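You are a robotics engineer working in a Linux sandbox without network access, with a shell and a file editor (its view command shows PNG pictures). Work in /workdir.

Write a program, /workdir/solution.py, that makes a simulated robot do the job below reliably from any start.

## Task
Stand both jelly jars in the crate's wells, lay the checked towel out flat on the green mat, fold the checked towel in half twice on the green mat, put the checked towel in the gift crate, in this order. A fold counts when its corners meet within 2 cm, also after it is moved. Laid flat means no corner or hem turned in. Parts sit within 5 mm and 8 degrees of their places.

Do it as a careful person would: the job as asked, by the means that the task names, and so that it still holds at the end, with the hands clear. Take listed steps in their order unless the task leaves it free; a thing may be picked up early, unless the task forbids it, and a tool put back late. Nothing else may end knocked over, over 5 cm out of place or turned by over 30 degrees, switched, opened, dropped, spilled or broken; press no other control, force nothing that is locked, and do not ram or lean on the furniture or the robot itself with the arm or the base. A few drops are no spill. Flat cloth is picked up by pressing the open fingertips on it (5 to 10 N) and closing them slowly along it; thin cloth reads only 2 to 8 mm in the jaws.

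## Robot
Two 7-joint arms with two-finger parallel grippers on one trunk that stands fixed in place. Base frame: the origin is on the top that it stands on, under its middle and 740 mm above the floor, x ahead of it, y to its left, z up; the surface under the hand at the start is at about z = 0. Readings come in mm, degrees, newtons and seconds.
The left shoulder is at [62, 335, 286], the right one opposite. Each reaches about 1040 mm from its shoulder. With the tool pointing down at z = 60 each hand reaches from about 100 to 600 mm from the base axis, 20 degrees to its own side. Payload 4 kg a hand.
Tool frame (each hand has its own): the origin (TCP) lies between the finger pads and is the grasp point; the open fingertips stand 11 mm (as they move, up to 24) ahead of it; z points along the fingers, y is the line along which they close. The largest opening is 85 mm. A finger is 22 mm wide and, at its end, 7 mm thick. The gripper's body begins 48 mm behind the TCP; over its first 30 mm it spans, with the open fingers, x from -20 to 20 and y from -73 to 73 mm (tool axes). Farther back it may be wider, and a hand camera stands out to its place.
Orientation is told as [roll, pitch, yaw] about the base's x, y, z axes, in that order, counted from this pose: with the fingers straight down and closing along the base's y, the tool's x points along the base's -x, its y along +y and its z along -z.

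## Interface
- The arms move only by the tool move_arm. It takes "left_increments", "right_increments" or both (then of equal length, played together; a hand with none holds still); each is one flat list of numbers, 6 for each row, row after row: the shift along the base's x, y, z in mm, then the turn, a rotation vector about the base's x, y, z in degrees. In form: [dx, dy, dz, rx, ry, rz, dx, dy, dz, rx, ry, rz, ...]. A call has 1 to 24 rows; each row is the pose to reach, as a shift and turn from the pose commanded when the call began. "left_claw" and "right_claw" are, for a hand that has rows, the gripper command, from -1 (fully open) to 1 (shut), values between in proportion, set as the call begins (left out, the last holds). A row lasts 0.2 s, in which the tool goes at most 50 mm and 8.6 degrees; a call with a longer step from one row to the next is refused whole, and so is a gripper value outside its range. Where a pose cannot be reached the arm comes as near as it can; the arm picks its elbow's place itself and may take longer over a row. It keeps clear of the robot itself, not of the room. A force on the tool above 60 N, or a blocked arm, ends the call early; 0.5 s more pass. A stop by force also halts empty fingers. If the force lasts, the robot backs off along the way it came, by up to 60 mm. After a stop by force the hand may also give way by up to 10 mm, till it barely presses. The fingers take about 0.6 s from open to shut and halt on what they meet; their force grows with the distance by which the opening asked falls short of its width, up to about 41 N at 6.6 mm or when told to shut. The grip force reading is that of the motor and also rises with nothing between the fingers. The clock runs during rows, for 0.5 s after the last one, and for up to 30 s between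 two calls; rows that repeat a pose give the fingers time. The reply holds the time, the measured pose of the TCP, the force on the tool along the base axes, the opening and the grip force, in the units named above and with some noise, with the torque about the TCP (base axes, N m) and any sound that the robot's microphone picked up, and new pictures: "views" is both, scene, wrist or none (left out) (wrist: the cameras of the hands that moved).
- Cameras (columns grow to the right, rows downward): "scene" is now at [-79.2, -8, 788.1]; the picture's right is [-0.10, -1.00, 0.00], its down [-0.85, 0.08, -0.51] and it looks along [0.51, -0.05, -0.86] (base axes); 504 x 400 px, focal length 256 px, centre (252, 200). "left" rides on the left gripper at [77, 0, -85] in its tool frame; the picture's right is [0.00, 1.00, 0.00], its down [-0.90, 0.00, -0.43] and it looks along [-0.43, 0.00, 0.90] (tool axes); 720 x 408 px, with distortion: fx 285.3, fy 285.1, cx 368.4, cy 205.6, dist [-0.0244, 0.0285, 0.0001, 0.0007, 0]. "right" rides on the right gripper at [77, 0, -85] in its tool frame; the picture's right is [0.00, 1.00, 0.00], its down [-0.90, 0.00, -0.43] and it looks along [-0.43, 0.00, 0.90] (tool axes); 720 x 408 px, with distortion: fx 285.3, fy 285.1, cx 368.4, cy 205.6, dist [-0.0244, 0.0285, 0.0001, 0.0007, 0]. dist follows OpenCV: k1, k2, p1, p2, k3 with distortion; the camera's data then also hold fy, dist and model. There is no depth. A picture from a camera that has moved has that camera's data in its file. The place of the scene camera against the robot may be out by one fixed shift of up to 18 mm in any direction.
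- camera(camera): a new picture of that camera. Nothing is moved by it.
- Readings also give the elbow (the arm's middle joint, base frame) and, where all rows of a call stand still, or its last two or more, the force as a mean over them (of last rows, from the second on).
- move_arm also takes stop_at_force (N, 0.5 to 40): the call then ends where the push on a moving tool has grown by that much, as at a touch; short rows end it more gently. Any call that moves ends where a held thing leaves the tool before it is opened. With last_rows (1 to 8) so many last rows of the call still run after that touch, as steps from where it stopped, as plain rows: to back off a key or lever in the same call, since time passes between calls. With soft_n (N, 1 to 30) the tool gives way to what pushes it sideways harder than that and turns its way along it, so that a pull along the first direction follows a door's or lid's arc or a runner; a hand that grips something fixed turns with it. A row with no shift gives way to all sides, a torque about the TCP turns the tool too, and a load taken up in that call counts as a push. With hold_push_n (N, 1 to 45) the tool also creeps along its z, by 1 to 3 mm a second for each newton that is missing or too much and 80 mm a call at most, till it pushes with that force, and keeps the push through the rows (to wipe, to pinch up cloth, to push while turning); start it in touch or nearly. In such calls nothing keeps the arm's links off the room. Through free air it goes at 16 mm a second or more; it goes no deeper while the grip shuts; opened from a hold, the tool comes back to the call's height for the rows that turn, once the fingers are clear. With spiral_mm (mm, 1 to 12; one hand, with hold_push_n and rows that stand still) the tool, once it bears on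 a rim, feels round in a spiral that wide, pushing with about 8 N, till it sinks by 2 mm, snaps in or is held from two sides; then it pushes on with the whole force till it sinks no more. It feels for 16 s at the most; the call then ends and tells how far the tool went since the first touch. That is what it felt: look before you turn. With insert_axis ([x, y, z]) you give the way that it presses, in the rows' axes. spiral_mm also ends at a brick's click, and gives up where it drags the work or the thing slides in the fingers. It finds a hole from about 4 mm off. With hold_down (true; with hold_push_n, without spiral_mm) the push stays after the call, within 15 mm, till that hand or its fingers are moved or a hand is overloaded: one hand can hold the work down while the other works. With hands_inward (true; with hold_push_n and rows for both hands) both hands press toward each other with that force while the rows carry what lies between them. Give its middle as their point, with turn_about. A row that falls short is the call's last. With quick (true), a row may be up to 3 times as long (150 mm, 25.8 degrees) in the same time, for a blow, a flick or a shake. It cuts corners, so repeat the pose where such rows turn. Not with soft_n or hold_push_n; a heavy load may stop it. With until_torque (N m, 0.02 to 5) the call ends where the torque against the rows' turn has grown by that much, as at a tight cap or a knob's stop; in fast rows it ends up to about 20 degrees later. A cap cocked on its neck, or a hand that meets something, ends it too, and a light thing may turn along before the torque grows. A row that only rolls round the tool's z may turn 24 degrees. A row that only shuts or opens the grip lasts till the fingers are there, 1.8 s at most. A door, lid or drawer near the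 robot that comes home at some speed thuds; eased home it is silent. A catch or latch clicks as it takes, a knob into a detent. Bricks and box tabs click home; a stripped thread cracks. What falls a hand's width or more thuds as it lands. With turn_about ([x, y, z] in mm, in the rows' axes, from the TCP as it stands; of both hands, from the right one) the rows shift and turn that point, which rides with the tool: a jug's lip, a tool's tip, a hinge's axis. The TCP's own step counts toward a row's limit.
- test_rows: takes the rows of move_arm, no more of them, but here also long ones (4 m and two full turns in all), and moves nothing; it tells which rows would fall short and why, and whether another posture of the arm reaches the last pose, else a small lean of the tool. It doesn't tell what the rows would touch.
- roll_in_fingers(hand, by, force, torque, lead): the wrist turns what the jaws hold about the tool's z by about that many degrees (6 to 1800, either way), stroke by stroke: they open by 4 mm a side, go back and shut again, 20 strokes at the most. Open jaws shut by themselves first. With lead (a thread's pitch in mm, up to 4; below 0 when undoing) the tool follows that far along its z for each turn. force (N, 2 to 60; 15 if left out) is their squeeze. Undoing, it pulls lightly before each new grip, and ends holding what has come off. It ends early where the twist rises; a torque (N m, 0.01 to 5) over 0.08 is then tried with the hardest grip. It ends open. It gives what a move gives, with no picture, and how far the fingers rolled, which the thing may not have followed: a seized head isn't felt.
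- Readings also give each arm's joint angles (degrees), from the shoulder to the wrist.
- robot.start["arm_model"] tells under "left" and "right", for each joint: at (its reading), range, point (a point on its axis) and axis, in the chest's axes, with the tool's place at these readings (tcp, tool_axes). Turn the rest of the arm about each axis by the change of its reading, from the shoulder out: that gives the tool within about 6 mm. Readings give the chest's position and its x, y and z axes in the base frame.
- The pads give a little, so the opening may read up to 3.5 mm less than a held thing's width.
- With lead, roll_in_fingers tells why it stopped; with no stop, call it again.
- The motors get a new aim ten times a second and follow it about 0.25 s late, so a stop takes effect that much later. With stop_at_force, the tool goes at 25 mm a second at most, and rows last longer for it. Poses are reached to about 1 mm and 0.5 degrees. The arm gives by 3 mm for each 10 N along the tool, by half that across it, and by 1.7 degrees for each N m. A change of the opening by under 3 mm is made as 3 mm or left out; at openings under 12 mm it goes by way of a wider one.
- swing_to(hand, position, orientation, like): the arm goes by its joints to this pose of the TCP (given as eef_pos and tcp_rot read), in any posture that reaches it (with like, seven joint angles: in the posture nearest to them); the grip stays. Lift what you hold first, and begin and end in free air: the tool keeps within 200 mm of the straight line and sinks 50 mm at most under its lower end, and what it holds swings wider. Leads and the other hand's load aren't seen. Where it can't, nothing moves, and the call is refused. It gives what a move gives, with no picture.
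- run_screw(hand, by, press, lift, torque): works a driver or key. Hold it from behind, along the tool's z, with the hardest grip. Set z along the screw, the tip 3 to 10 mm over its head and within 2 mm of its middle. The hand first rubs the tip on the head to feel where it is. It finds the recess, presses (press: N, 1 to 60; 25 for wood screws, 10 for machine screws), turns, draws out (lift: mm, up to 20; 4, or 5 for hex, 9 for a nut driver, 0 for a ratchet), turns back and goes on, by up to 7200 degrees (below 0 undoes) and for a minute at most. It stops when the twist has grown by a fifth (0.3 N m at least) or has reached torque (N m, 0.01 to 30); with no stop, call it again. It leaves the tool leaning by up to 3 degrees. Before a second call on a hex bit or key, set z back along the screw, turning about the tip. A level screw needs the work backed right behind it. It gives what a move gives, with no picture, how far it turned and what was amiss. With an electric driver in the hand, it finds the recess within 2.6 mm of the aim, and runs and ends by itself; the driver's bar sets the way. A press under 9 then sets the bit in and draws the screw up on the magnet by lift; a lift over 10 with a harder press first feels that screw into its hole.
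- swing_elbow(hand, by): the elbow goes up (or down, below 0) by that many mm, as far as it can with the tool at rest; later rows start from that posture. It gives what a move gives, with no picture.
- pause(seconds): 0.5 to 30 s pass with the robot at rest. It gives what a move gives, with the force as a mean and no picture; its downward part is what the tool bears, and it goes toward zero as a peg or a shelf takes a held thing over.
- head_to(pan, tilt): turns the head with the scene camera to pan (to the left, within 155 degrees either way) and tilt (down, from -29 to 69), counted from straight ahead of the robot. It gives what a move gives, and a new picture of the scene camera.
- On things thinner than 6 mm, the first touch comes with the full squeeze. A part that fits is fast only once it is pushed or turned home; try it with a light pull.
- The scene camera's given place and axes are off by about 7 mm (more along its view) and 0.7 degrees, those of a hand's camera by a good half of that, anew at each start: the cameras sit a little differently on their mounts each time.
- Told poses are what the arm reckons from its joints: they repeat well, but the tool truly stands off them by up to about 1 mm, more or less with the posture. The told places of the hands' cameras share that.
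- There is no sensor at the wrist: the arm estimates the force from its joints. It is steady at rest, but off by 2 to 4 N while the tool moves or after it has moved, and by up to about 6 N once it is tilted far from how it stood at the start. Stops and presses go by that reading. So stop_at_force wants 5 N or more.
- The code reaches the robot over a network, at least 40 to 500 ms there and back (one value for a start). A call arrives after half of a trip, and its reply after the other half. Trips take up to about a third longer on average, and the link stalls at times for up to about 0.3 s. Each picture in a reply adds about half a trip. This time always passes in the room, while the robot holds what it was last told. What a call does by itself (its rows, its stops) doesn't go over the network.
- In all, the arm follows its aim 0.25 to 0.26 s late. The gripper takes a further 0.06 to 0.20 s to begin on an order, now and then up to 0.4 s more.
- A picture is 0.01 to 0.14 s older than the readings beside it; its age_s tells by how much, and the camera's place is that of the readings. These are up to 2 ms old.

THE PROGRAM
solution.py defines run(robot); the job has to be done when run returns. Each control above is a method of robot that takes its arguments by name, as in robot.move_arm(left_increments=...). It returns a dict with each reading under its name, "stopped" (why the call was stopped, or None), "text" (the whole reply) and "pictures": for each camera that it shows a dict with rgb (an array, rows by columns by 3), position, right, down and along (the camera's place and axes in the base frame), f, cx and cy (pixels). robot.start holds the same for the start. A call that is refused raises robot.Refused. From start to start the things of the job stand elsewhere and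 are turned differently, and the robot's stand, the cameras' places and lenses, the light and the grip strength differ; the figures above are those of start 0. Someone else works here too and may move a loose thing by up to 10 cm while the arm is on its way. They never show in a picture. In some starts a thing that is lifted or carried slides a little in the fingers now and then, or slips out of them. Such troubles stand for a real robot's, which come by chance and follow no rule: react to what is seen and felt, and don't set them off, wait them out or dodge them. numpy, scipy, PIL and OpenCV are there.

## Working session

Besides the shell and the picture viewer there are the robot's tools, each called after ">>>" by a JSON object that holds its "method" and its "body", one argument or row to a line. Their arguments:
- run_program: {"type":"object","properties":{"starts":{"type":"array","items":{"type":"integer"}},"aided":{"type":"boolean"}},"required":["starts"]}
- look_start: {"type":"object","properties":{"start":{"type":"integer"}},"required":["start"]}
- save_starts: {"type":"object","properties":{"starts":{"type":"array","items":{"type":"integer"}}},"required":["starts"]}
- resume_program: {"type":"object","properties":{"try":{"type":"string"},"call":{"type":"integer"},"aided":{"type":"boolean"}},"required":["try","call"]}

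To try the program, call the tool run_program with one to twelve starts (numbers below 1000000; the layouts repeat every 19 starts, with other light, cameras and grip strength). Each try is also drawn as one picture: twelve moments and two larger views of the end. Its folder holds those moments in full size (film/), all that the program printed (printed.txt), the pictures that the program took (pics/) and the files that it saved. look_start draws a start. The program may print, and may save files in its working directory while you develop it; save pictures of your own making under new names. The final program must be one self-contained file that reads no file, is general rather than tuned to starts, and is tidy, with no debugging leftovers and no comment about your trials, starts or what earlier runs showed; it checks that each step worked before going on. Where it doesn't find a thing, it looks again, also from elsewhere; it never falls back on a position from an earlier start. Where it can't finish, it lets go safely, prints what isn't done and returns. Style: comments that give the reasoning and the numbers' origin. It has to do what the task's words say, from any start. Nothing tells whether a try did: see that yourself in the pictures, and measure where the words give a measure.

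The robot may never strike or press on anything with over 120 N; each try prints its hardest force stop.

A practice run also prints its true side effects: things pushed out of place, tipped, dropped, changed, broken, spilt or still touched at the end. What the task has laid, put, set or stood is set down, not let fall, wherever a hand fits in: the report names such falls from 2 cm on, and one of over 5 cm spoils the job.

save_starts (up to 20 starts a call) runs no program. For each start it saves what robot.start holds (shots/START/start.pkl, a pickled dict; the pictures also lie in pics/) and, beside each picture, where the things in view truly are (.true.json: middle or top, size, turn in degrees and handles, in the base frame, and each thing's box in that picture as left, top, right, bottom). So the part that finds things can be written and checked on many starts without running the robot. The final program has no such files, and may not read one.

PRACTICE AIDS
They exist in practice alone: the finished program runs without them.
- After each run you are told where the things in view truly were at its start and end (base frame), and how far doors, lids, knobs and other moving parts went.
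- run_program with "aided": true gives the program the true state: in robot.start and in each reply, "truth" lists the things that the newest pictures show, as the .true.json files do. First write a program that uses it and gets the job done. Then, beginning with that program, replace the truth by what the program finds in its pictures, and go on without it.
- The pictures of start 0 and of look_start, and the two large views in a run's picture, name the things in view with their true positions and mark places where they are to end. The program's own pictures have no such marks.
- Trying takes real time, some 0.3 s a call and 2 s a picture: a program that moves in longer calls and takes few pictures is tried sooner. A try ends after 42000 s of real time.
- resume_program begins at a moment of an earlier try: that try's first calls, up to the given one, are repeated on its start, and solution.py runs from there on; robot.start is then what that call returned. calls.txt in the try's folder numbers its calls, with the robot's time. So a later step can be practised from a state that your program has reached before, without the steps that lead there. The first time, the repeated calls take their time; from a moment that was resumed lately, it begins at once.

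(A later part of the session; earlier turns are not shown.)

```bash
cd /workdir; cat src/00_head.py src/10_view.py src/15_kinds.py
```

```text
"""Stand two jars in the crate's wells, spread the towel on the mat, fold it twice
and lay it in the crate. Lengths are in mm, angles in degrees, all in the base frame."""

import itertools

import cv2
import numpy as np
from scipy import ndimage
from scipy.optimize import least_squares
from scipy.spatial.transform import Rotation


class Box:
    """A kind of rectangular thing: its size, and the mix in which it stands out
    from the grey table by at least twice `contrast`."""

    def __init__(self, size, height, mix, contrast):
        self.size, self.height, self.mix, self.contrast = np.array(size), height, mix, contrast


WORK_AREA = ((0, -750), (800, 600))
FINGER_SHADOWS = [np.array([
    (232, 242), (278, 242), (278, 305), (232, 400), (505, 400), (452, 305), (452, 242), (498, 242),
    (545, 305), (600, 322), (720, 385), (720, 408), (0, 408), (0, 385), (130, 322), (185, 305)])]
LABEL_RADIUS, LID_RADIUS = 21.0, 25.5

PERIOD = 36.0

HEM_PHASE = 13.7
TOWEL_LONG, TOWEL_SHORT = 436.0, 297.0

HANDS = ("left", "right")
SIDE = {"left": 1, "right": -1}
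FINGERS_DOWN = np.diag([-1.0, 1, -1])
FINGER = 23.0
WRIST = 310.0
CAMERA = np.array([77.0, 0, -85])
CAMERA_TILT = 25.5
NEAREST, FARTHEST = 272.0, 700.0
OPEN = 85.0
TRAVEL = 140.0

JAR_RADIUS, JAR_HEIGHT, JAR_GRASP = 28.0, 82.0, 41.0
CRATE_FLOOR = 5.0
WELLS = np.array([(136.5, -67), (136.5, 67)])
BAY_MIDDLE, BAY_SIZE = np.array([-34.0, 0]), np.array([267.0, 196])


class Setback(Exception):
    """A step did not come off; the message says what was seen or felt."""

# ---------------------------------------------------------------- pictures

def unit(v):
    v = np.asarray(v, float)
    return v / (np.linalg.norm(v, axis=-1, keepdims=True) + 1e-12)


def heading(degrees):
    return np.array([np.cos(np.radians(degrees)), np.sin(np.radians(degrees))])


def bearing(v):
    return np.degrees(np.arctan2(v[1], v[0]))


def left_of(v):
    return np.asarray(v)[..., ::-1] * [-1, 1]


def dist(a, b):
    return np.linalg.norm(np.subtract(a, b), axis=-1)


def at_height(xy, z):
    xy = np.asarray(xy, float)
    return np.concatenate([xy, np.broadcast_to(z, xy.shape[:-1])[..., None]], -1)


def placed(pose, local):
    """Table points from points in the frame of a thing at pose (x, y, turn)."""
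    along = heading(pose[2])
    return pose[:2] + np.asarray(local, float) @ [along, left_of(along)]


def local_to(pose, xy):
    along = heading(pose[2])
    return (np.asarray(xy, float) - pose[:2]) @ np.array([along, left_of(along)]).T


def wrapped(degrees, middle=0):
    return (degrees - middle + 180) % 360 - 180 + middle


def disc(radius):
    return cv2.getStructuringElement(cv2.MORPH_ELLIPSE, (2 * int(radius) + 1,) * 2)


def blur(image, sigma):
    return cv2.GaussianBlur(np.asarray(image, np.float32), (0, 0), sigma)


class View:
    """A picture and its camera. Colours are compared as logarithms of channel
    ratios, which shadows and exposure leave alone."""

    def __init__(self, picture, camera, mount=np.zeros(6)):
        self.camera = camera
        self.told_place = np.array(picture["position"], float)
        self.told_axes = np.array([picture[k] for k in ("right", "down", "along")], float)
        self.focal = np.array([picture["f"], picture.get("fy", picture["f"])])
        self.centre = np.array([picture["cx"], picture["cy"]])
        self.lens = list(picture.get("dist", [0.0] * 5))
        self.rgb = np.asarray(picture["rgb"], np.float32)
        self.clear = np.ones(self.rgb.shape[:2], np.float32)
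        if camera != "scene":
            for finger in FINGER_SHADOWS:
                cv2.fillPoly(self.clear, [finger], 0.0)
        self.set_mount(mount)

    def set_mount(self, mount):
        """Correct the told pose by a shift (mm) and turn (degrees) in camera axes."""
        self.place = self.told_place + mount[:3] @ self.told_axes
        self.axes = Rotation.from_rotvec(mount[3:], degrees=True).as_matrix() @ self.told_axes

    def pixels(self, points):
        ray = (points - self.place) @ self.axes.T
        x, y = np.moveaxis(ray[..., :2] / np.maximum(ray[..., 2:], 1.0), -1, 0)
        k1, k2, p1, p2, k3 = self.lens
        r = np.minimum(x * x + y * y, 4.0)
        radial = 1 + r * (k1 + r * (k2 + r * k3))
        return self.centre + self.focal * np.stack(
            [x * radial + 2 * p1 * x * y + p2 * (r + 2 * x * x),
             y * radial + 2 * p2 * x * y + p1 * (r + 2 * y * y)], -1)

    def sample(self, points):
        """The colours at a 2-D array of base points, and which of them are in sight."""
        uv = self.pixels(points).astype(np.float32)
        rgb = cv2.remap(self.rgb, uv, None, cv2.INTER_LINEAR, borderMode=cv2.BORDER_REPLICATE)
        return rgb, cv2.remap(self.clear, uv, None, cv2.INTER_LINEAR) > 0.99


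def log_ratio(rgb, over, under):
    # The offset keeps the grain of dark pixels from looking like colour.
    return np.log((rgb[..., over] + 6) / (rgb[..., under] + 6))


def share(rgb, mix):
    """A mix of the channels relative to the brightness."""
    return rgb @ np.float32(mix) / (rgb.mean(-1) + 6)


class Plan:
    """A view redrawn as seen from straight above on the plane at height z;
    columns run along x and rows along y."""

    def __init__(self, view, low, high, z, step):
        self.low, self.step = np.array(low, float), step
        xs, ys = (np.arange(a, b, step) for a, b in zip(low, high))
        self.xy = np.stack(np.meshgrid(xs, ys), -1)
        self.rgb, self.seen = view.sample(at_height(self.xy, z))

    def read(self, image, xy):
        index = (np.asarray(xy) - self.low) / self.step
        flat = ndimage.map_coordinates(np.asarray(image, np.float32),
                                       index.reshape(-1, 2).T[::-1], order=1)
        return flat.reshape(index.shape[:-1])

    def inside(self, pose, size):
        return (np.abs(local_to(pose, self.xy)) < np.asarray(size) / 2).all(-1)


# ---------------------------------------------------------------- mat, crate and jars

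def find_box(view, kind):
    """The rough pose of the mat or the crate: a patch of its size and colour
    with another colour all round it. None if there is none in the picture."""
    plan = Plan(view, *WORK_AREA, kind.height / 2, 5.0)
    tone = share(plan.rgb, kind.mix)
    vote = np.where(plan.seen, np.clip(tone / kind.contrast - 1, -1, 1), 0)
    reach = np.arange(-70, 71) * plan.step
    grid = np.stack(np.meshgrid(reach, reach), -1)
    best, pose = 0.8, None
    for turn in range(-45, 46, 5):
        out = np.abs(grid @ np.array([heading(turn), left_of(heading(turn))]).T) - kind.size / 2
        patch, border = out.max(-1) < 0, np.abs(out.max(-1) - 20) < 12
        score = cv2.filter2D(vote, -1, patch / patch.sum() - border / border.sum(),
                             borderType=cv2.BORDER_CONSTANT)
        if score.max() > best:
            best, pose = score.max(), np.r_[plan.xy.reshape(-1, 2)[score.argmax()], turn]
    return pose


def box_outline(kind):
    """Points along a box's upper outer edge in its own frame, and their outward normals."""
    points, normals = [], []
    for normal in np.array([[1.0, 0], [0, 1], [-1, 0], [0, -1]]):
        half = np.abs(left_of(normal)) @ kind.size / 2 - 12
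        run = np.arange(-half, half, 8.0)[:, None]
        points += list(normal * kind.size / 2 + run * left_of(normal))
        normals += [normal] * len(run)
    return np.array(points), np.array(normals)


def find_steps(view, mix, points, outward, z, reach, least):
    """How far along `outward` from each point a mix of the channels drops most
    steeply, and whether it drops there by the share `least` of the brightness."""
    offsets = np.arange(-reach - 4, reach + 4.1, 0.5)
    rgb, seen = view.sample(at_height(points[:, None] + offsets[:, None] * outward[:, None], z))
    level = ndimage.gaussian_filter1d(rgb @ np.float32(mix), 2, axis=1)
    drop = level[:, :-10] - level[:, 10:]
    # The centre of the slope, unlike its peak, stays put in a grainy picture.
    slope = np.maximum(-np.gradient(level, axis=1), 0) ** 2
    slope *= np.abs(np.arange(len(offsets)) - 5 - drop.argmax(1)[:, None]) <= 6
    good = seen.all(1) & (drop.max(1) > least * rgb.mean((1, 2)))
    return slope @ offsets / (slope.sum(1) + 1e-9), good


def fit_boxes(views, boxes, mounts=None):
    """Refine the poses in `boxes` (kind: pose) on their outlines in the views and,
    if `mounts` is given, the hand cameras' mounting errors with them: seen from
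    opposite sides, a mounting error shifts an outline in opposite directions.
    Returns for each box how many points fit to a pixel, in the direction that has fewer."""
    kinds, cameras = list(boxes), list(mounts or {})

    def unpack(x):
        for i, kind in enumerate(kinds):
            boxes[kind] = x[3 * i:3 * i + 3].copy()
        for camera, mount in zip(cameras, x[3 * len(kinds):].reshape(-1, 6)):
            mounts[camera] = mount.copy()
        for view in views:
            if view.camera in cameras:
                view.set_mount(mounts[view.camera])

    def misfits(x):
        unpack(x)
        return [((view.pixels(at_height(placed(boxes[kind], local), z)) - found) * across).sum(-1)
                for view, kind, local, z, found, across in edges]

    def residuals(x):
        # The cameras are told to within about 4 mm and 0.4 degrees.
        prior = x[3 * len(kinds):].reshape(-1, 6) / [3, 3, 5, 0.4, 0.4, 0.4]
        misfit = np.concatenate(misfits(x))
        return np.r_[misfit / (1 + (misfit / slack) ** 2) ** 0.35, prior.ravel()]

    x = np.concatenate([boxes[k] for k in kinds] + [mounts[c] for c in cameras])
    for reach, slack in ((22, 4.0), (8, 1.0), (4, 0.5)):
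        edges = []
        for view, kind in itertools.product(views, kinds):
            (local, normals), z = box_outline(kind), kind.height
            points = placed(boxes[kind], local)
            outward = placed(boxes[kind], normals) - boxes[kind][:2]
            shift, good = find_steps(view, kind.mix, points, outward, z, reach, kind.contrast)
            found = points + shift[:, None] * outward
            uv = view.pixels(at_height(found, z))
            across = left_of(unit(view.pixels(at_height(found + left_of(outward), z)) - uv))
            edges.append((view, kind, local[good], z, uv[good], across[good]))
        if sum(len(edge[2]) for edge in edges) < 20:
            return dict.fromkeys(kinds, 0)
        x = least_squares(residuals, x, x_scale="jac", max_nfev=15).x
    fitting = {kind: np.zeros(2) for kind in kinds}
    for (_, kind, local, *_), misfit in zip(edges, misfits(x)):
        fitting[kind] += (np.abs(local[np.abs(misfit) < 1]) == kind.size / 2).sum(0)
    return {kind: counts.min() for kind, counts in fitting.items()}


def find_lids(view, low, high, z):
    """The centres of the jar lids at height z: a white label in a gold ring. Glare
    can bleach part of the ring, and there the white ends at the lid's edge instead."""
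    plan = Plan(view, low, high, z, 2.0)
    yellow = share(plan.rgb, (0.5, 0.5, -1))
    x, y = np.meshgrid(*[np.arange(-15, 16) * plan.step] * 2)
    radius, sector = np.hypot(x, y), (np.arctan2(y, x) / np.pi * 4) // 1 % 8
    gold = []
    for k in range(8):
        ring = (sector == k) & (radius > LABEL_RADIUS) & (radius < LID_RADIUS)
        label = (sector == k) & (np.abs(radius - LABEL_RADIUS + 6) < 3)
        gold.append(cv2.filter2D(yellow, -1, ring / ring.sum() - label / label.sum()))
    gold = np.sort(gold, 0)
    score = np.minimum(gold, 0.4).mean(0) * (gold[0] > -0.1)
    score *= cv2.erode(plan.seen.astype(np.uint8), disc(13))
    spokes = heading(np.arange(0, 360, 7.5)).T
    nudges = np.stack(np.meshgrid(*[np.arange(-6, 6.1, 0.25)] * 2), -1).reshape(-1, 1, 2)
    lids = []
    for centre in plan.xy[(score > 0.12) & (score == cv2.dilate(score, disc(15)))]:
        for _ in range(2):
            start = centre + (LABEL_RADIUS + 2) * spokes
            shift, good = find_steps(view, (-0.2, 0, 1), start, spokes, z, 5, 0.1)
            radii = dist(start + shift[:, None] * spokes, centre + nudges)
            off = np.minimum(np.abs(radii - LABEL_RADIUS), np.abs(radii - LID_RADIUS) + 0.2)
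            best = (np.minimum(off, 1.5) ** 2 * good).sum(1).argmin()
            centre = centre + nudges[best, 0]
        if (good & (off[best] < 1.2)).mean() > 0.65 and all(dist(centre, c) > 30 for c in lids):
            lids.append(centre)
    return lids


MAT = Box((390.0, 540.0), 2.0, (-0.6, 1, -0.4), 0.1)
CRATE = Box((347.0, 208.0), 40.0, (1, 0, -1), 0.3)
```

```bash
cd /workdir; cat src/20_towel.py src/30_arms.py
```

```text
# ---------------------------------------------------------------- the towel

class Towel:
    """The towel's outline in one view, and which stretches of it are hems."""

    STEP = 2.0  # spacing of the outline's points

    def __init__(self, view, centre, z, keep_out=()):
        plan = self.plan = Plan(view, np.subtract(centre, (400, 420)), np.add(centre, (400, 420)),
                                z, 1.25)
        self.dye = blur(log_ratio(plan.rgb, 0, 2), 0.8)
        self.mask = self.segment(keep_out)
        self.area = self.mask.sum() * plan.step ** 2
        if self.area > 0:
            self.trace()

    def segment(self, keep_out):
        """The dark checks show as dots of dye that nothing else on the table has.
        All three shades are equally bright in the red channel, so the region is
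        grown from the dots up to the strongest edge in that channel."""
        plan, px = self.plan, 1 / self.plan.step
        free = plan.seen.copy()
        for pose, size in keep_out:
            free &= ~plan.inside(pose, size)
        yellow = blur(log_ratio(plan.rgb, 1, 2), 2 * px)
        dots = cv2.morphologyEx(yellow, cv2.MORPH_TOPHAT, disc(15 * px)) > 0.25
        dots &= free & (log_ratio(plan.rgb, 0, 1) > 0.2) & (plan.rgb[..., 0] > 60)
        dots = cv2.morphologyEx(dots.astype(np.uint8), cv2.MORPH_OPEN, disc(2 * px))
        groups, count = ndimage.label(ndimage.distance_transform_edt(1 - dots) < 24 * px)
        if dots.sum() < 600 * px * px:
            return np.zeros_like(free)
        sizes = [ndimage.label(dots * (groups == k + 1))[1] for k in range(count)]
        dots = dots * (groups == np.argmax(sizes) + 1)
        away = ndimage.distance_transform_edt(1 - dots) * plan.step
        red = blur(plan.rgb[..., 0], 1)
        bright = red / (blur(red * dots, 20 * px) / (blur(dots, 20 * px) + 1e-6) + 1)
        green = blur(share(plan.rgb, MAT.mix), 1) > MAT.contrast
        grey = (away > 35) & (away < 80) & free & ~green
        cast = np.percentile(self.dye[grey], 30) if grey.sum() > 500 else 0.0
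        warm = (self.dye > cast + 0.3) & (bright > 0.7) & (away < 28) & ~green & free
        cool = (self.dye < cast + 0.08) & (bright < 0.9)
        seeds = np.zeros(free.shape, np.int32)
        seeds[cv2.erode((green | cool | (bright < 0.4)).astype(np.uint8), disc(1)) > 0] = 1
        seeds[(away > 34) | ~free] = 1
        seeds[cv2.erode(warm.astype(np.uint8), disc(2)) > 0] = 2
        grown = cv2.watershed(np.repeat(red.astype(np.uint8)[..., None], 3, -1), seeds) == 2
        grown = cv2.morphologyEx(grown.astype(np.uint8), cv2.MORPH_CLOSE, disc(3))
        parts, count = ndimage.label(cv2.morphologyEx(grown, cv2.MORPH_OPEN, disc(2)))
        if count == 0:
            return np.zeros_like(free)
        return ndimage.binary_fill_holes(parts == np.bincount(parts.ravel())[1:].argmax() + 1)

    def trace(self):
        plan = self.plan
        contour = max(cv2.findContours(self.mask.astype(np.uint8), cv2.RETR_EXTERNAL,
                                       cv2.CHAIN_APPROX_NONE)[0], key=len)
        if cv2.contourArea(contour, True) < 0:
            contour = contour[::-1]
        line = ndimage.gaussian_filter1d(plan.low + contour[:, 0] * plan.step, 1.5, 0, mode="wrap")
        along = np.r_[0, np.cumsum(dist(line, np.roll(line, -1, 0)))]
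        even = np.arange(0, along[-1], self.STEP)
        line = np.stack([np.interp(even, along[:-1], c, period=along[-1]) for c in line.T], -1)
        self.tangent = unit(np.roll(line, -6, 0) - np.roll(line, 6, 0))
        inward = left_of(self.tangent)
        # The mask ends one pixel short of the edge.
        self.line = line - plan.step * inward
        self.cut = plan.read(plan.seen, self.line - 5 * inward) < 0.5

        # Beside a hem the stripes run parallel to the outline, and a dyed stripe
        # begins right at the hem or half a period in. Folds cut the checks anywhere.
        depth = np.arange(3, 3 + PERIOD, 1.5)
        strip = np.minimum(plan.read(self.dye, self.line[:, None] + depth[:, None] * inward[:, None]), 1.6)
        strip -= strip.mean(1, keepdims=True)
        span = int(PERIOD / self.STEP)
        wave = ndimage.uniform_filter1d(strip @ np.exp(-2j * np.pi * depth / PERIOD), span, mode="wrap")
        power = ndimage.uniform_filter1d((strip ** 2).sum(1), span, mode="wrap")
        wave *= np.exp(2j * np.pi * HEM_PHASE / PERIOD) / np.sqrt(power * len(depth) / 2 + 1e-6)
        self.hem = np.where(self.cut, 0, wave.real - 0.5 * np.sign(wave.real) * np.minimum(
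            np.abs(wave.imag), 2 * np.abs(wave.real)))

    def stretch(self, index, start, end):
        """Indices of the outline from `start` to `end` mm past a point (before it if negative)."""
        steps = np.arange(abs(start), abs(end), self.STEP) / self.STEP
        return (index + np.sign(end) * steps).astype(int) % len(self.line)

    def tips(self):
        """The places where the outline turns outward sharply."""
        line = self.line
        back, on = unit(np.roll(line, 12, 0) - line), unit(np.roll(line, -12, 0) - line)
        turn = np.degrees(np.arctan2((left_of(-back) * on).sum(1), (-back * on).sum(1)))
        peaks = (turn > 35) & (turn == ndimage.maximum_filter1d(turn, 35, mode="wrap"))
        found = [self.tip_at(i) for i in np.flatnonzero(peaks) if not self.cut[i]]
        found.sort(key=lambda tip: -tip.quality)
        return [tip for i, tip in enumerate(found)
                if all(dist(tip.point, better.point) > 30 for better in found[:i])]

    def tip_at(self, index):
        """A tip is a corner of the towel where two hems meet at a right angle. The
        hems are also tried further out, past a curled or turned-in end."""
        point = self.line[index]
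        near = self.plan.xy[self.mask]
        tip = Tip(point, unit(near[dist(near, point) < 55].mean(0) - point))
        for start, end, worth in ((10, 64, 1.0), (35, 95, 0.8), (60, 120, 0.6)):
            sides = [self.stretch(index, sign * start, sign * end) for sign in (1, -1)]
            lines = [fit_line(self.line[side]) for side in sides]
            hems = np.array([direction for _, direction in lines])
            hemlike = min(abs(self.hem[side[7:]].mean()) for side in sides)
            if hemlike < 0.55 or left_of(hems[0]) @ hems[1] < np.cos(np.radians(20)):
                continue
            corner = crossing(*lines)
            gap = dist(self.line, corner).min()
            quality = worth * np.clip((40 - gap) / 34, 0, 1)
            if quality > tip.quality:
                tip = Tip(corner, unit(hems.sum(0)), hems, quality, gap)
        return tip

    def hem_between(self, a, b):
        """How much of the straight way from a to b has a hem beside it."""
        along = unit(b - a)
        local = (self.line - a) @ np.array([along, left_of(along)]).T
        beside = (local[:, 0] > 0) & (local[:, 0] < dist(a, b)) & (np.abs(local[:, 1]) < 35)
        beside &= np.abs(self.tangent @ along) > 0.9
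        return abs(self.hem[beside & (np.abs(self.hem) > 0.55)].sum()) * self.STEP

    def quad(self):
        """The corners of the four straight sides that fit the outline best, in the
        order near right, far right, far left, near left."""
        corners = cv2.boxPoints(cv2.minAreaRect(self.line.astype(np.float32))).astype(float)
        middle = corners.mean(0)
        corners = np.array(sorted(corners, key=lambda c: bearing(c - middle)))
        for band in (25, 8):
            lines = []
            for a, b in zip(corners, np.roll(corners, -1, 0)):
                along = unit(b - a)
                local = (self.line - a) @ np.array([along, left_of(along)]).T
                side = (np.abs(local[:, 1]) < band) & (self.tangent @ along > 0.8)
                lines.append(fit_line(self.line[side]) if side.sum() > 10 else (a, along))
            corners = np.array([crossing(lines[i - 1], lines[i]) for i in range(4)])
        return corners

    def depth(self, xy):
        """How far inside the outline a point lies."""
        return cv2.pointPolygonTest(self.line.astype(np.float32), tuple(map(float, xy)), True)


class Tip:
    """A point of the outline; `quality` runs from 0 for a mere fold to 1 for a
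    corner of the towel that lies flat, and `gap` is how much of a corner is missing."""

    def __init__(self, point, inward, hems=(), quality=0.0, gap=0.0):
        self.point, self.inward, self.hems, self.quality, self.gap = point, inward, hems, quality, gap

    def hem_towards(self, other):
        """The hem that runs from this corner to another point, if one does."""
        along = unit(other.point - self.point)
        return next((hem for hem in self.hems if hem @ along > np.cos(np.radians(20))), None)


def fit_line(points):
    """A point on the line through the points and its direction, from first to last."""
    fit = cv2.fitLine(points.astype(np.float32), cv2.DIST_L1, 0, 0.01, 0.01).ravel().astype(float)
    return fit[2:], fit[:2] * (1 if fit[:2] @ (points[-1] - points[0]) >= 0 else -1)


def crossing(first, second):
    (a, u), (b, v) = first, second
    return a + u * ((b - a) @ left_of(v)) / (u @ left_of(v) + 1e-9)


def ranked_pairs(towel):
    """Pairs of tips to hold the towel up by, the most promising first.

    Held by two corners of a hem it hangs flat. Held by one corner and a point
    on one of its hems, that corner's other hem hangs straight and offers two
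    corners next time. Held by any two far points, it trails a corner."""
    pairs = []
    for a, b in itertools.combinations(towel.tips(), 2):
        span = dist(a.point, b.point)
        ends = [p.quality * (p.hem_towards(q) is not None) for p, q in ((a, b), (b, a))]
        if span > TOWEL_LONG + 25:
            ends = [0, 0]
        whole = [abs(span - side) < 35 for side in (TOWEL_LONG, TOWEL_SHORT)]
        score = 0.5 * span + 0.3 * towel.hem_between(a.point, b.point) + 400 * max(ends)
        score += min(ends) * (600 if whole[0] else 500 if whole[1] else 100)
        if span > 170:
            pairs.append((score, a, b))
    return sorted(pairs, key=lambda pair: -pair[0])


# ---------------------------------------------------------------- moving the arms

def hand_pose(xy, z, yaw, lean=(0, 0)):
    """A pose is the place of the shut fingertips, the hand's yaw, and how far the
    wrist leans from upright towards x and y. The fingers close across the yaw's heading."""
    return np.array([xy[0], xy[1], z, yaw, lean[0], lean[1]], float)


def shifted(pose, by=(0, 0), z=None):
    return hand_pose(pose[:2] + by, pose[2] if z is None else z, pose[3], pose[4:])


def tool_frame(pose):
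    lean = Rotation.from_rotvec([-pose[5], pose[4], 0], degrees=True)
    axes = (lean * Rotation.from_euler("z", pose[3], degrees=True)).as_matrix() @ FINGERS_DOWN
    return pose[:3] - FINGER * axes[:, 2], axes


def camera_pose(xy, z, yaw, pitch):
    """The pose that puts a hand's camera at a place; at CAMERA_TILT it looks straight down."""
    pose = hand_pose((0, 0), 0, yaw, pitch * heading(yaw))
    tcp, axes = tool_frame(pose)
    pose[:3] = np.r_[xy, z] - tcp - axes @ CAMERA
    return pose


def wrist_offset(hand, pose):
    """The way from the shoulder to the wrist, whose length the elbow limits."""
    lean = np.radians(np.hypot(*pose[4:]))
    up = np.r_[np.sin(lean) * unit(pose[4:]), np.cos(lean)]
    return pose[:3] + (FINGER + WRIST) * up - (62, 335 * SIDE[hand], 286)


def in_reach(hand, pose, margin=6):
    span = np.linalg.norm(wrist_offset(hand, pose))
    return NEAREST + margin < span < FARTHEST - margin


def leaned_into_reach(hand, pose):
    pose = pose.copy()
    while not in_reach(hand, pose, 0) and np.hypot(*pose[4:]) < 55:
        offset = wrist_offset(hand, pose)
        step = unit(offset[:2]) * (0.5 if np.linalg.norm(offset) < 2 * NEAREST else -0.5)
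        pose[4:] += step
        if step @ offset[:2] < 0 and np.linalg.norm(offset[:2]) < 50:
            break
    return pose


def level_pose(hand, xy, z, yaw):
    """The most upright pose in reach that keeps both fingertips level, or None.
    Leaning far towards the camera's side would lower the camera onto the table."""
    for lean in sorted(range(-24, 46), key=abs):
        pose = hand_pose(xy, z, yaw, lean * heading(yaw))
        if in_reach(hand, pose):
            return pose
    return None


def subdivided(ways, step, turn):
    """Waypoints (hands by points by 6) with points put in between, in step for all hands."""
    points = [ways[:, 0]]
    for a, b in zip(np.moveaxis(ways[:, :-1], 1, 0), np.moveaxis(ways[:, 1:], 1, 0)):
        angle = np.abs(b[:, 3] - a[:, 3]) + dist(a[:, 4:], b[:, 4:])
        count = int(max(dist(a[:, :3], b[:, :3]).max() / step, angle.max() / turn)) + 1
        points += list(np.linspace(a, b, count + 1)[1:])
    return np.stack(points, 1)


def increments(frames, origin):
    return [float(v) for tcp, axes in frames for v in np.r_[
        tcp - origin[0], Rotation.from_matrix(axes @ origin[1].T).as_rotvec(degrees=True)]]


class Arms:
    """Moves the hands along paths: a dict that gives a list of poses for each hand."""

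    def __init__(self, robot):
        self.robot, self.reading = robot, robot.start

    def frame(self, hand):
        turn = Rotation.from_euler("xyz", self.reading[hand + "_tcp_rot"], degrees=True)
        return np.array(self.reading[hand + "_eef_pos"], float), turn.as_matrix() @ FINGERS_DOWN

    def pose(self, hand):
        tcp, axes = self.frame(hand)
        tip, up = tcp + FINGER * axes[:, 2], -axes[:, 2]
        lean = unit(up[:2]) * np.degrees(np.arccos(min(up[2], 1)))
        upright = Rotation.from_rotvec([lean[1], -lean[0], 0], degrees=True).apply(-axes[:, 0])
        return hand_pose(tip, tip[2], wrapped(bearing(upright), 130 * SIDE[hand]), lean)

    def width(self, hand):
        return self.reading[hand + "_grip_width"]

    def rows(self, paths, step, turn):
        """The poses of each hand row by row, leaned where the arm needs it."""
        count = max(map(len, paths.values())) + 1
        ways = [[self.pose(hand), *path] for hand, path in paths.items()]
        ways = subdivided(np.array([way + way[-1:] * (count - len(way)) for way in ways]), step, turn)
        for hand, way in zip(paths, ways):
            way[1:] = np.reshape([leaned_into_reach(hand, pose) for pose in way[1:]], (-1, 6))
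        return dict(zip(paths, subdivided(ways, step, turn)[:, 1:]))

    def can_follow(self, paths):
        step = 120
        while max(map(len, (rows := self.rows(paths, step, step / 2)).values())) > 24:
            step *= 1.3
        try:
            reply = self.robot.test_rows(**{
                hand + "_increments": increments(map(tool_frame, way), self.frame(hand))
                for hand, way in rows.items()})
        except self.robot.Refused:
            return False
        return "fall short" not in reply["text"]

    def move(self, paths, openings=None, step=45, rest=0, views=None, **options):
        """Follow the paths, at most `step` mm a row, then stand for `rest` rows. The
        openings are set at the outset. Returns False where a guarded move is stopped."""
        rows = self.rows({hand: path or [self.pose(hand)] for hand, path in paths.items()}, step, 8.2)
        frames = {hand: [tool_frame(pose) for pose in [*way, *way[-1:].repeat(rest, 0)]]
                  for hand, way in rows.items()}
        origins = {hand: self.frame(hand) for hand in paths}
        for hand, opening in (openings or {}).items():
            options[hand + "_claw"] = 1 - 2 * opening / OPEN
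        count = max(map(len, frames.values()))
        for first in range(0, count, 24):
            for hand, way in frames.items():
                options[hand + "_increments"] = increments(way[first:first + 24], origins[hand])
                origins[hand] = way[first:first + 24][-1]
            if views and first + 24 >= count:
                options["views"] = views
            self.reading = self.robot.move_arm(**options)
            if self.reading["stopped"]:
                if "stop_at_force" in options:
                    return False
                raise Setback(self.reading["stopped"])
        if "hold_push_n" not in options:
            for hand, way in rows.items():
                # The first move after a press ends a few mm off in height.
                if (np.abs(self.pose(hand) - way[-1]) > (8, 8, 15, 6, 6, 6)).any():
                    raise Setback(f"the {hand} hand fell short")
        return True

    def over(self, poses):
        """Paths that rise clear of jars and cloth, cross over and come down to the poses."""
        paths = {}
        for hand, pose in poses.items():
            here = self.pose(hand)
            paths[hand] = [shifted(p, z=max(p[2], TRAVEL)) for p in (here, pose)] + [pose]
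        return paths
```

```bash
cd /workdir; cat src/40_bench.py src/50_jars.py src/70_run.py
```

```text
# ---------------------------------------------------------------- looking around

class Bench:
    """What is known of the table: the poses of mat and crate and the cameras' errors."""

    def __init__(self, arms):
        self.arms = arms
        self.mounts = {hand: np.zeros(6) for hand in HANDS}
        self.boxes = {}

    @property
    def mat(self):
        return self.boxes[MAT]

    @property
    def crate(self):
        return self.boxes[CRATE]

    def view(self, camera):
        return View(self.arms.reading["pictures"][camera], camera, self.mounts.get(camera, np.zeros(6)))

    def look(self, poses):
        self.arms.move(self.arms.over(poses), dict.fromkeys(poses, OPEN), rest=1, views="wrist")
        return {hand: self.view(hand) for hand in poses}

    def parked(self, hand):
        """A pose high over the hand's own side, out of the other one's way and sight."""
        y = self.mat[1] + 130 if MAT in self.boxes else 0
        return hand_pose((420, y + 290 * SIDE[hand]), 260, 90 * SIDE[hand])

    def search(self, hand):
        """Views of a hand's half of the table from ever new places."""
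        other, = set(HANDS) - {hand}
        for x, y in ((330, 280), (540, 280), (540, 40), (330, 40), (330, 480), (520, 480)):
            eye = camera_pose((x, y * SIDE[hand]), 430, 90 * SIDE[hand], 10)
            yield self.look({hand: eye, other: self.parked(other)})[hand]

    def find(self, kind, views, hand):
        """Take a box's pose from the first view in which its outline fits, looking on if need be."""
        for view in itertools.chain(views, self.search(hand)):
            if kind in self.boxes and self.refit(kind, self.boxes[kind], view):
                return
            if self.refit(kind, find_box(view, kind), view):
                return
        raise Setback("the mat or the crate is nowhere to be seen")

    def refit(self, kind, guess, view):
        # Outline points are 8 mm apart, so this asks for 10 cm of edge in each direction.
        fresh = {kind: guess}
        if guess is None or fit_boxes([view], fresh)[kind] < 12:
            return False
        self.boxes.update(fresh)
        return True

    def survey(self):
        """Find mat and crate, then see each from the opposite side to correct the cameras."""
        views = self.look({hand: camera_pose((390, 270 * SIDE[hand]), 470, 0, 22) for hand in HANDS})
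        self.find(MAT, [views["right"], views["left"]], "right")
        self.find(CRATE, [views["left"], views["right"]], "left")
        again = self.look({"left": camera_pose(self.crate[:2] + (150, 10), 380, 180, 8),
                           "right": camera_pose(self.mat[:2] + (170, -60), 380, -180, 8)})
        fitting = fit_boxes([*views.values(), *again.values()], self.boxes, self.mounts)
        note("survey", list(fitting.values()), self.mat, self.crate, self.mounts)

    def clear_of_crate(self, pose):
        """Whether fingertips, gripper body and camera stay off the crate and its jars."""
        tcp, axes = tool_frame(pose)
        hull = [(0, y, FINGER) for y in (-30, 30)] + [(0, y, -48) for y in (-73, 73)]
        hull += [(CAMERA[0] + 15, y, CAMERA[2] + 15) for y in (-45, 0, 45)]
        points = tcp + np.array(hull) @ axes.T
        local = local_to(self.crate, points[:, :2])
        on_crate = (np.abs(local) < CRATE.size / 2 + 18).all(1) & (points[:, 2] < CRATE.height + 12)
        on_jar = (dist(local[:, None], WELLS).min(1) < JAR_RADIUS + 25) & (points[:, 2] < JAR_HEIGHT + 20)
        return not (on_crate | on_jar).any()

    def framing(self, hand, points):
        """The lowest camera pose that shows the points between the picture's top and the fingers."""
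        options = []
        for turn, pitch in itertools.product((0, 90, 180), (26, 20, 12, 4, -4)):
            yaw = turn * SIDE[hand]
            local = local_to(np.array([0, 0, yaw]), points)
            low, high = local.min(0), local.max(0)
            top, bottom = np.tan(np.radians(np.array([-34, 6.5]) + CAMERA_TILT - pitch))
            height = max((high - low)[0] / (bottom - top), (high - low)[1] / 2.1, 340)
            place = placed(np.array([0, 0, yaw]), (low[0] - top * height, (low + high)[1] / 2))
            pose = camera_pose(place, height, yaw, pitch)
            cost = height + 0.4 * abs(yaw - self.arms.pose(hand)[3]) + 1.5 * (26 - pitch)
            cramped = wrist_offset(hand, pose)[0] < 80 or not in_reach(hand, pose)
            options.append((cost + 1000 * cramped, len(options), pose))
        for _, _, pose in sorted(options):
            if self.arms.can_follow(self.arms.over({hand: pose, "left": self.parked("left")})):
                return pose
        raise Setback("no camera can be brought over the towel")

    def towel_in(self, view, centre, z):
        return Towel(view, centre, z, [(self.crate, CRATE.size + 24)])

    def look_at_towel(self, expected, z=3.0):
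        """The towel, whole, where the points `expected` say or wherever else it lies."""
        elsewhere = self.search("right")
        for _ in range(8):
            if expected is None:
                view, centre = next(elsewhere, None), self.mat[:2] + (150, 0)
                if view is None:
                    break
            else:
                view = self.look({"right": self.framing("right", expected),
                                  "left": self.parked("left")})["right"]
                centre = np.mean(expected, 0)
            towel = self.towel_in(view, centre, z)
            if towel.area < 0.05 * TOWEL_LONG * TOWEL_SHORT:
                expected = None
            elif towel.cut.any() or expected is None:
                beyond = towel.line - left_of(towel.tangent) * np.where(towel.cut, 70, 25)[:, None]
                expected = beyond
            else:
                return towel
        raise Setback("the towel is nowhere to be seen whole")


# ---------------------------------------------------------------- the jars

class Jars:
    """Stands the jars in the wells with the left hand."""

    def __init__(self, bench):
        self.bench, self.arms = bench, bench.arms

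    def lids_in(self, view, z=JAR_HEIGHT):
        return find_lids(view, *WORK_AREA, z)

    def take_stock(self):
        """The numbers of the wells that have no jar in them, and the loose jars' places."""
        bench = self.bench
        eye = camera_pose(placed(bench.crate, (150, 60)), 420, 180, 12)
        views = bench.look({"left": eye, "right": bench.parked("right")})
        bench.find(CRATE, [views["left"]], "left")
        wells = placed(bench.crate, WELLS)
        seated = self.lids_in(views["left"], JAR_HEIGHT + CRATE_FLOOR)
        # A jar has 3 mm of play in its well; one that stands on the rim seems far further off.
        empty = [i for i, well in enumerate(wells) if all(dist(well, lid) > 7 for lid in seated)]
        filled = np.delete(wells, empty, 0)
        loose = []
        for view in itertools.chain([views["left"]], bench.search("left") if empty else []):
            loose += [lid for lid in self.lids_in(view)
                      if all(dist(lid, known) > 30 for known in [*filled, *loose])]
            if len(loose) >= len(empty):
                break
        return empty, loose

    def stand_both(self):
        for _ in range(7):
            empty, loose = self.take_stock()
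            if not empty:
                return
            if not loose:
                break
            wells = placed(self.bench.crate, WELLS)
            jar = min(loose, key=lambda place: dist(place, wells[empty[0]]))
            others = [p for p in loose if p is not jar] + list(np.delete(wells, empty, 0))
            try:
                self.pick(jar, others)
                self.seat(empty[0], others)
            except Setback as setback:
                print("Trying a jar again:", setback)
                self.arms.move({"left": []}, {"left": OPEN}, rest=3)
        raise Setback("a jar is not in its well")

    def grasp_pose(self, jar, others):
        """The hand faces the shoulder unless that brings a finger close to another jar."""
        facing = 180 + bearing(jar - (62, 335))
        options = []
        for yaw in (facing + np.array([0, -30, 30, -60, 60, -90, 90])).clip(40, 250):
            pose = level_pose("left", jar, JAR_GRASP, yaw)
            fingers = jar + np.outer([-55, 55], left_of(heading(yaw)))
            room = min([dist(fingers, other).min() for other in others] + [JAR_RADIUS + 35])
            if pose is not None:
                # It is the pads, not the leaning fingers' tips, that go round the jar's axis.
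                pose[:2] += jar - tool_frame(pose)[0][:2]
                options.append((np.hypot(*pose[4:]) / 4 - room, len(options), pose))
        if not options:
            raise Setback("a jar is out of reach")
        return min(options)[2]

    def pick(self, jar, others):
        arms = self.arms
        height = 160
        for _ in range(8):
            pose = self.grasp_pose(jar, others)
            way = [shifted(pose, z=height)]
            arms.move(arms.over({"left": way[0]}) if height > 100 else {"left": way},
                      {"left": OPEN}, rest=1, views="wrist")
            lids = [lid for lid in self.lids_in(self.bench.view("left")) if dist(lid, jar) < 125
                    and all(dist(lid, other) > 25 for other in others)]
            if not lids:
                if height > 160:
                    break
                height = 260
                continue
            lid = min(lids, key=lambda place: dist(place, jar))
            moved, jar = dist(lid, jar), lid
            if height < 100 and moved < 8:
                pose = self.grasp_pose(jar, others)
                if not arms.move({"left": [shifted(pose, z=height - 4), pose]}, stop_at_force=12):
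                    raise Setback("the fingers met something on the way down")
                arms.move({"left": []}, {"left": 0}, rest=3)
                return self.check_grip()
            # The open tips stand 12 mm short of the shut ones, so 16 mm over the lid.
            height = JAR_HEIGHT + 4 if moved < 25 else 160
        raise Setback("the jar is not where it was seen")

    def check_grip(self):
        if abs(self.arms.width("left") - 2 * JAR_RADIUS) > 6:
            raise Setback("the jar is not between the fingers")

    def seat(self, number, others):
        arms, bench = self.arms, self.bench
        start = arms.pose("left")
        well = placed(bench.crate, WELLS[number])
        way = np.linspace(start[:2], well, 40)
        crowded = any(dist(way, other).min() < 100 for other in others)
        clearance = (JAR_HEIGHT + CRATE_FLOOR if crowded else CRATE.height) + 14

        def above(well, z):
            # The lean is kept, in the hand's own frame, so that the jar stays upright.
            turn = 180 + bench.crate[2] - start[3]
            pivot = np.array([0, 0, turn])
            grip = placed(pivot, start[:2] - tool_frame(start)[0][:2])
            return hand_pose(well + grip, start[2] + z, start[3] + turn, placed(pivot, start[4:]))

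        arms.move({"left": [shifted(start, z=start[2] + clearance)]}, step=30)
        self.check_grip()
        arms.move({"left": [above(well, clearance)]})
        for attempt in range(3):
            arms.move({"left": [above(well, CRATE.height + 12)]}, rest=1, views="wrist")
            self.check_grip()
            view, tcp = bench.view("left"), arms.frame("left")[0]
            fresh = {CRATE: bench.crate.copy()}
            if fit_boxes([view], fresh)[CRATE] < 7:
                fresh[CRATE] = find_box(self.head_view(), CRATE)
                if fresh[CRATE] is not None and dist(fresh[CRATE][:2], bench.crate[:2]) > 20:
                    bench.boxes.update(fresh)
                    well = placed(bench.crate, WELLS[number])
                    arms.move({"left": [above(well, clearance)]})
                    continue
            else:
                bench.boxes.update(fresh)
            held = find_lids(view, tcp[:2] - 60, tcp[:2] + 60, JAR_HEIGHT + CRATE.height + 12)
            slip = held[0] - tcp[:2] if held else np.zeros(2)
            slip = heading(180 + bench.crate[2]) * (slip @ heading(180 + bench.crate[2]))
            note("seat", number, "crate", bench.crate, "held", held and held[0] - tcp[:2])
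            well = placed(bench.crate, WELLS[number])
            aim = well - (slip if np.linalg.norm(slip) > 1.5 else 0)
            arms.move({"left": [above(aim, CRATE.height + 9), above(aim, CRATE_FLOOR - 8)]},
                      step=8, stop_at_force=8)
            if arms.pose("left")[2] - start[2] > CRATE.height - 8:
                arms.move({"left": []}, hold_push_n=8, spiral_mm=8, rest=3, insert_axis=[0, 0, -1])
            if arms.pose("left")[2] - start[2] < CRATE.height - 10:
                arms.move({"left": []}, {"left": 76}, rest=2)
                arms.move({"left": [shifted(arms.pose("left"), z=TRAVEL)]})
                return
        # Rather than drop the jar, stand it back where it came from.
        arms.move({"left": [above(well, clearance), shifted(start, z=start[2] + clearance)]})
        arms.move({"left": [shifted(start, z=start[2] - 4)]}, step=8, stop_at_force=8)
        raise Setback("the jar does not go into its well")

    def head_view(self):
        self.arms.reading = self.arms.robot.camera(camera="scene")
        return self.bench.view("scene")


PRESS, TAUT = 7, 7
FOLD_MIDDLE = 8.0
V = {"grip": (21, 21, 45, 32, None), "fold grip": (21, 21, 45, 32, None), "over": 0, "spin": 0,
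     "release z": 7, "release w": 24, "second grip": (55, 26, 90, 40, None), "second over": 0,
     "stow grip": (60, 26, 90, 40, None), "fold slack": 40, "lays": 7}
DEV_VIEWS = DEV_SCENE = None


def note(*words):
    pass


def run(robot):
    arms = Arms(robot)
    bench = Bench(arms)
    cloth = Cloth(bench)
    try:
        bench.survey()
        Jars(bench).stand_both()
        expected = placed(bench.mat, [(x, y) for x in (110, 460) for y in (-250, 130)])
        towel = cloth.spread(expected)
        towel = cloth.fold_lengthwise(towel)
        towel = cloth.fold_across(towel)
        cloth.stow(towel)
    except Setback as setback:
        print("Not done:", setback)
        cloth.let_go()
```

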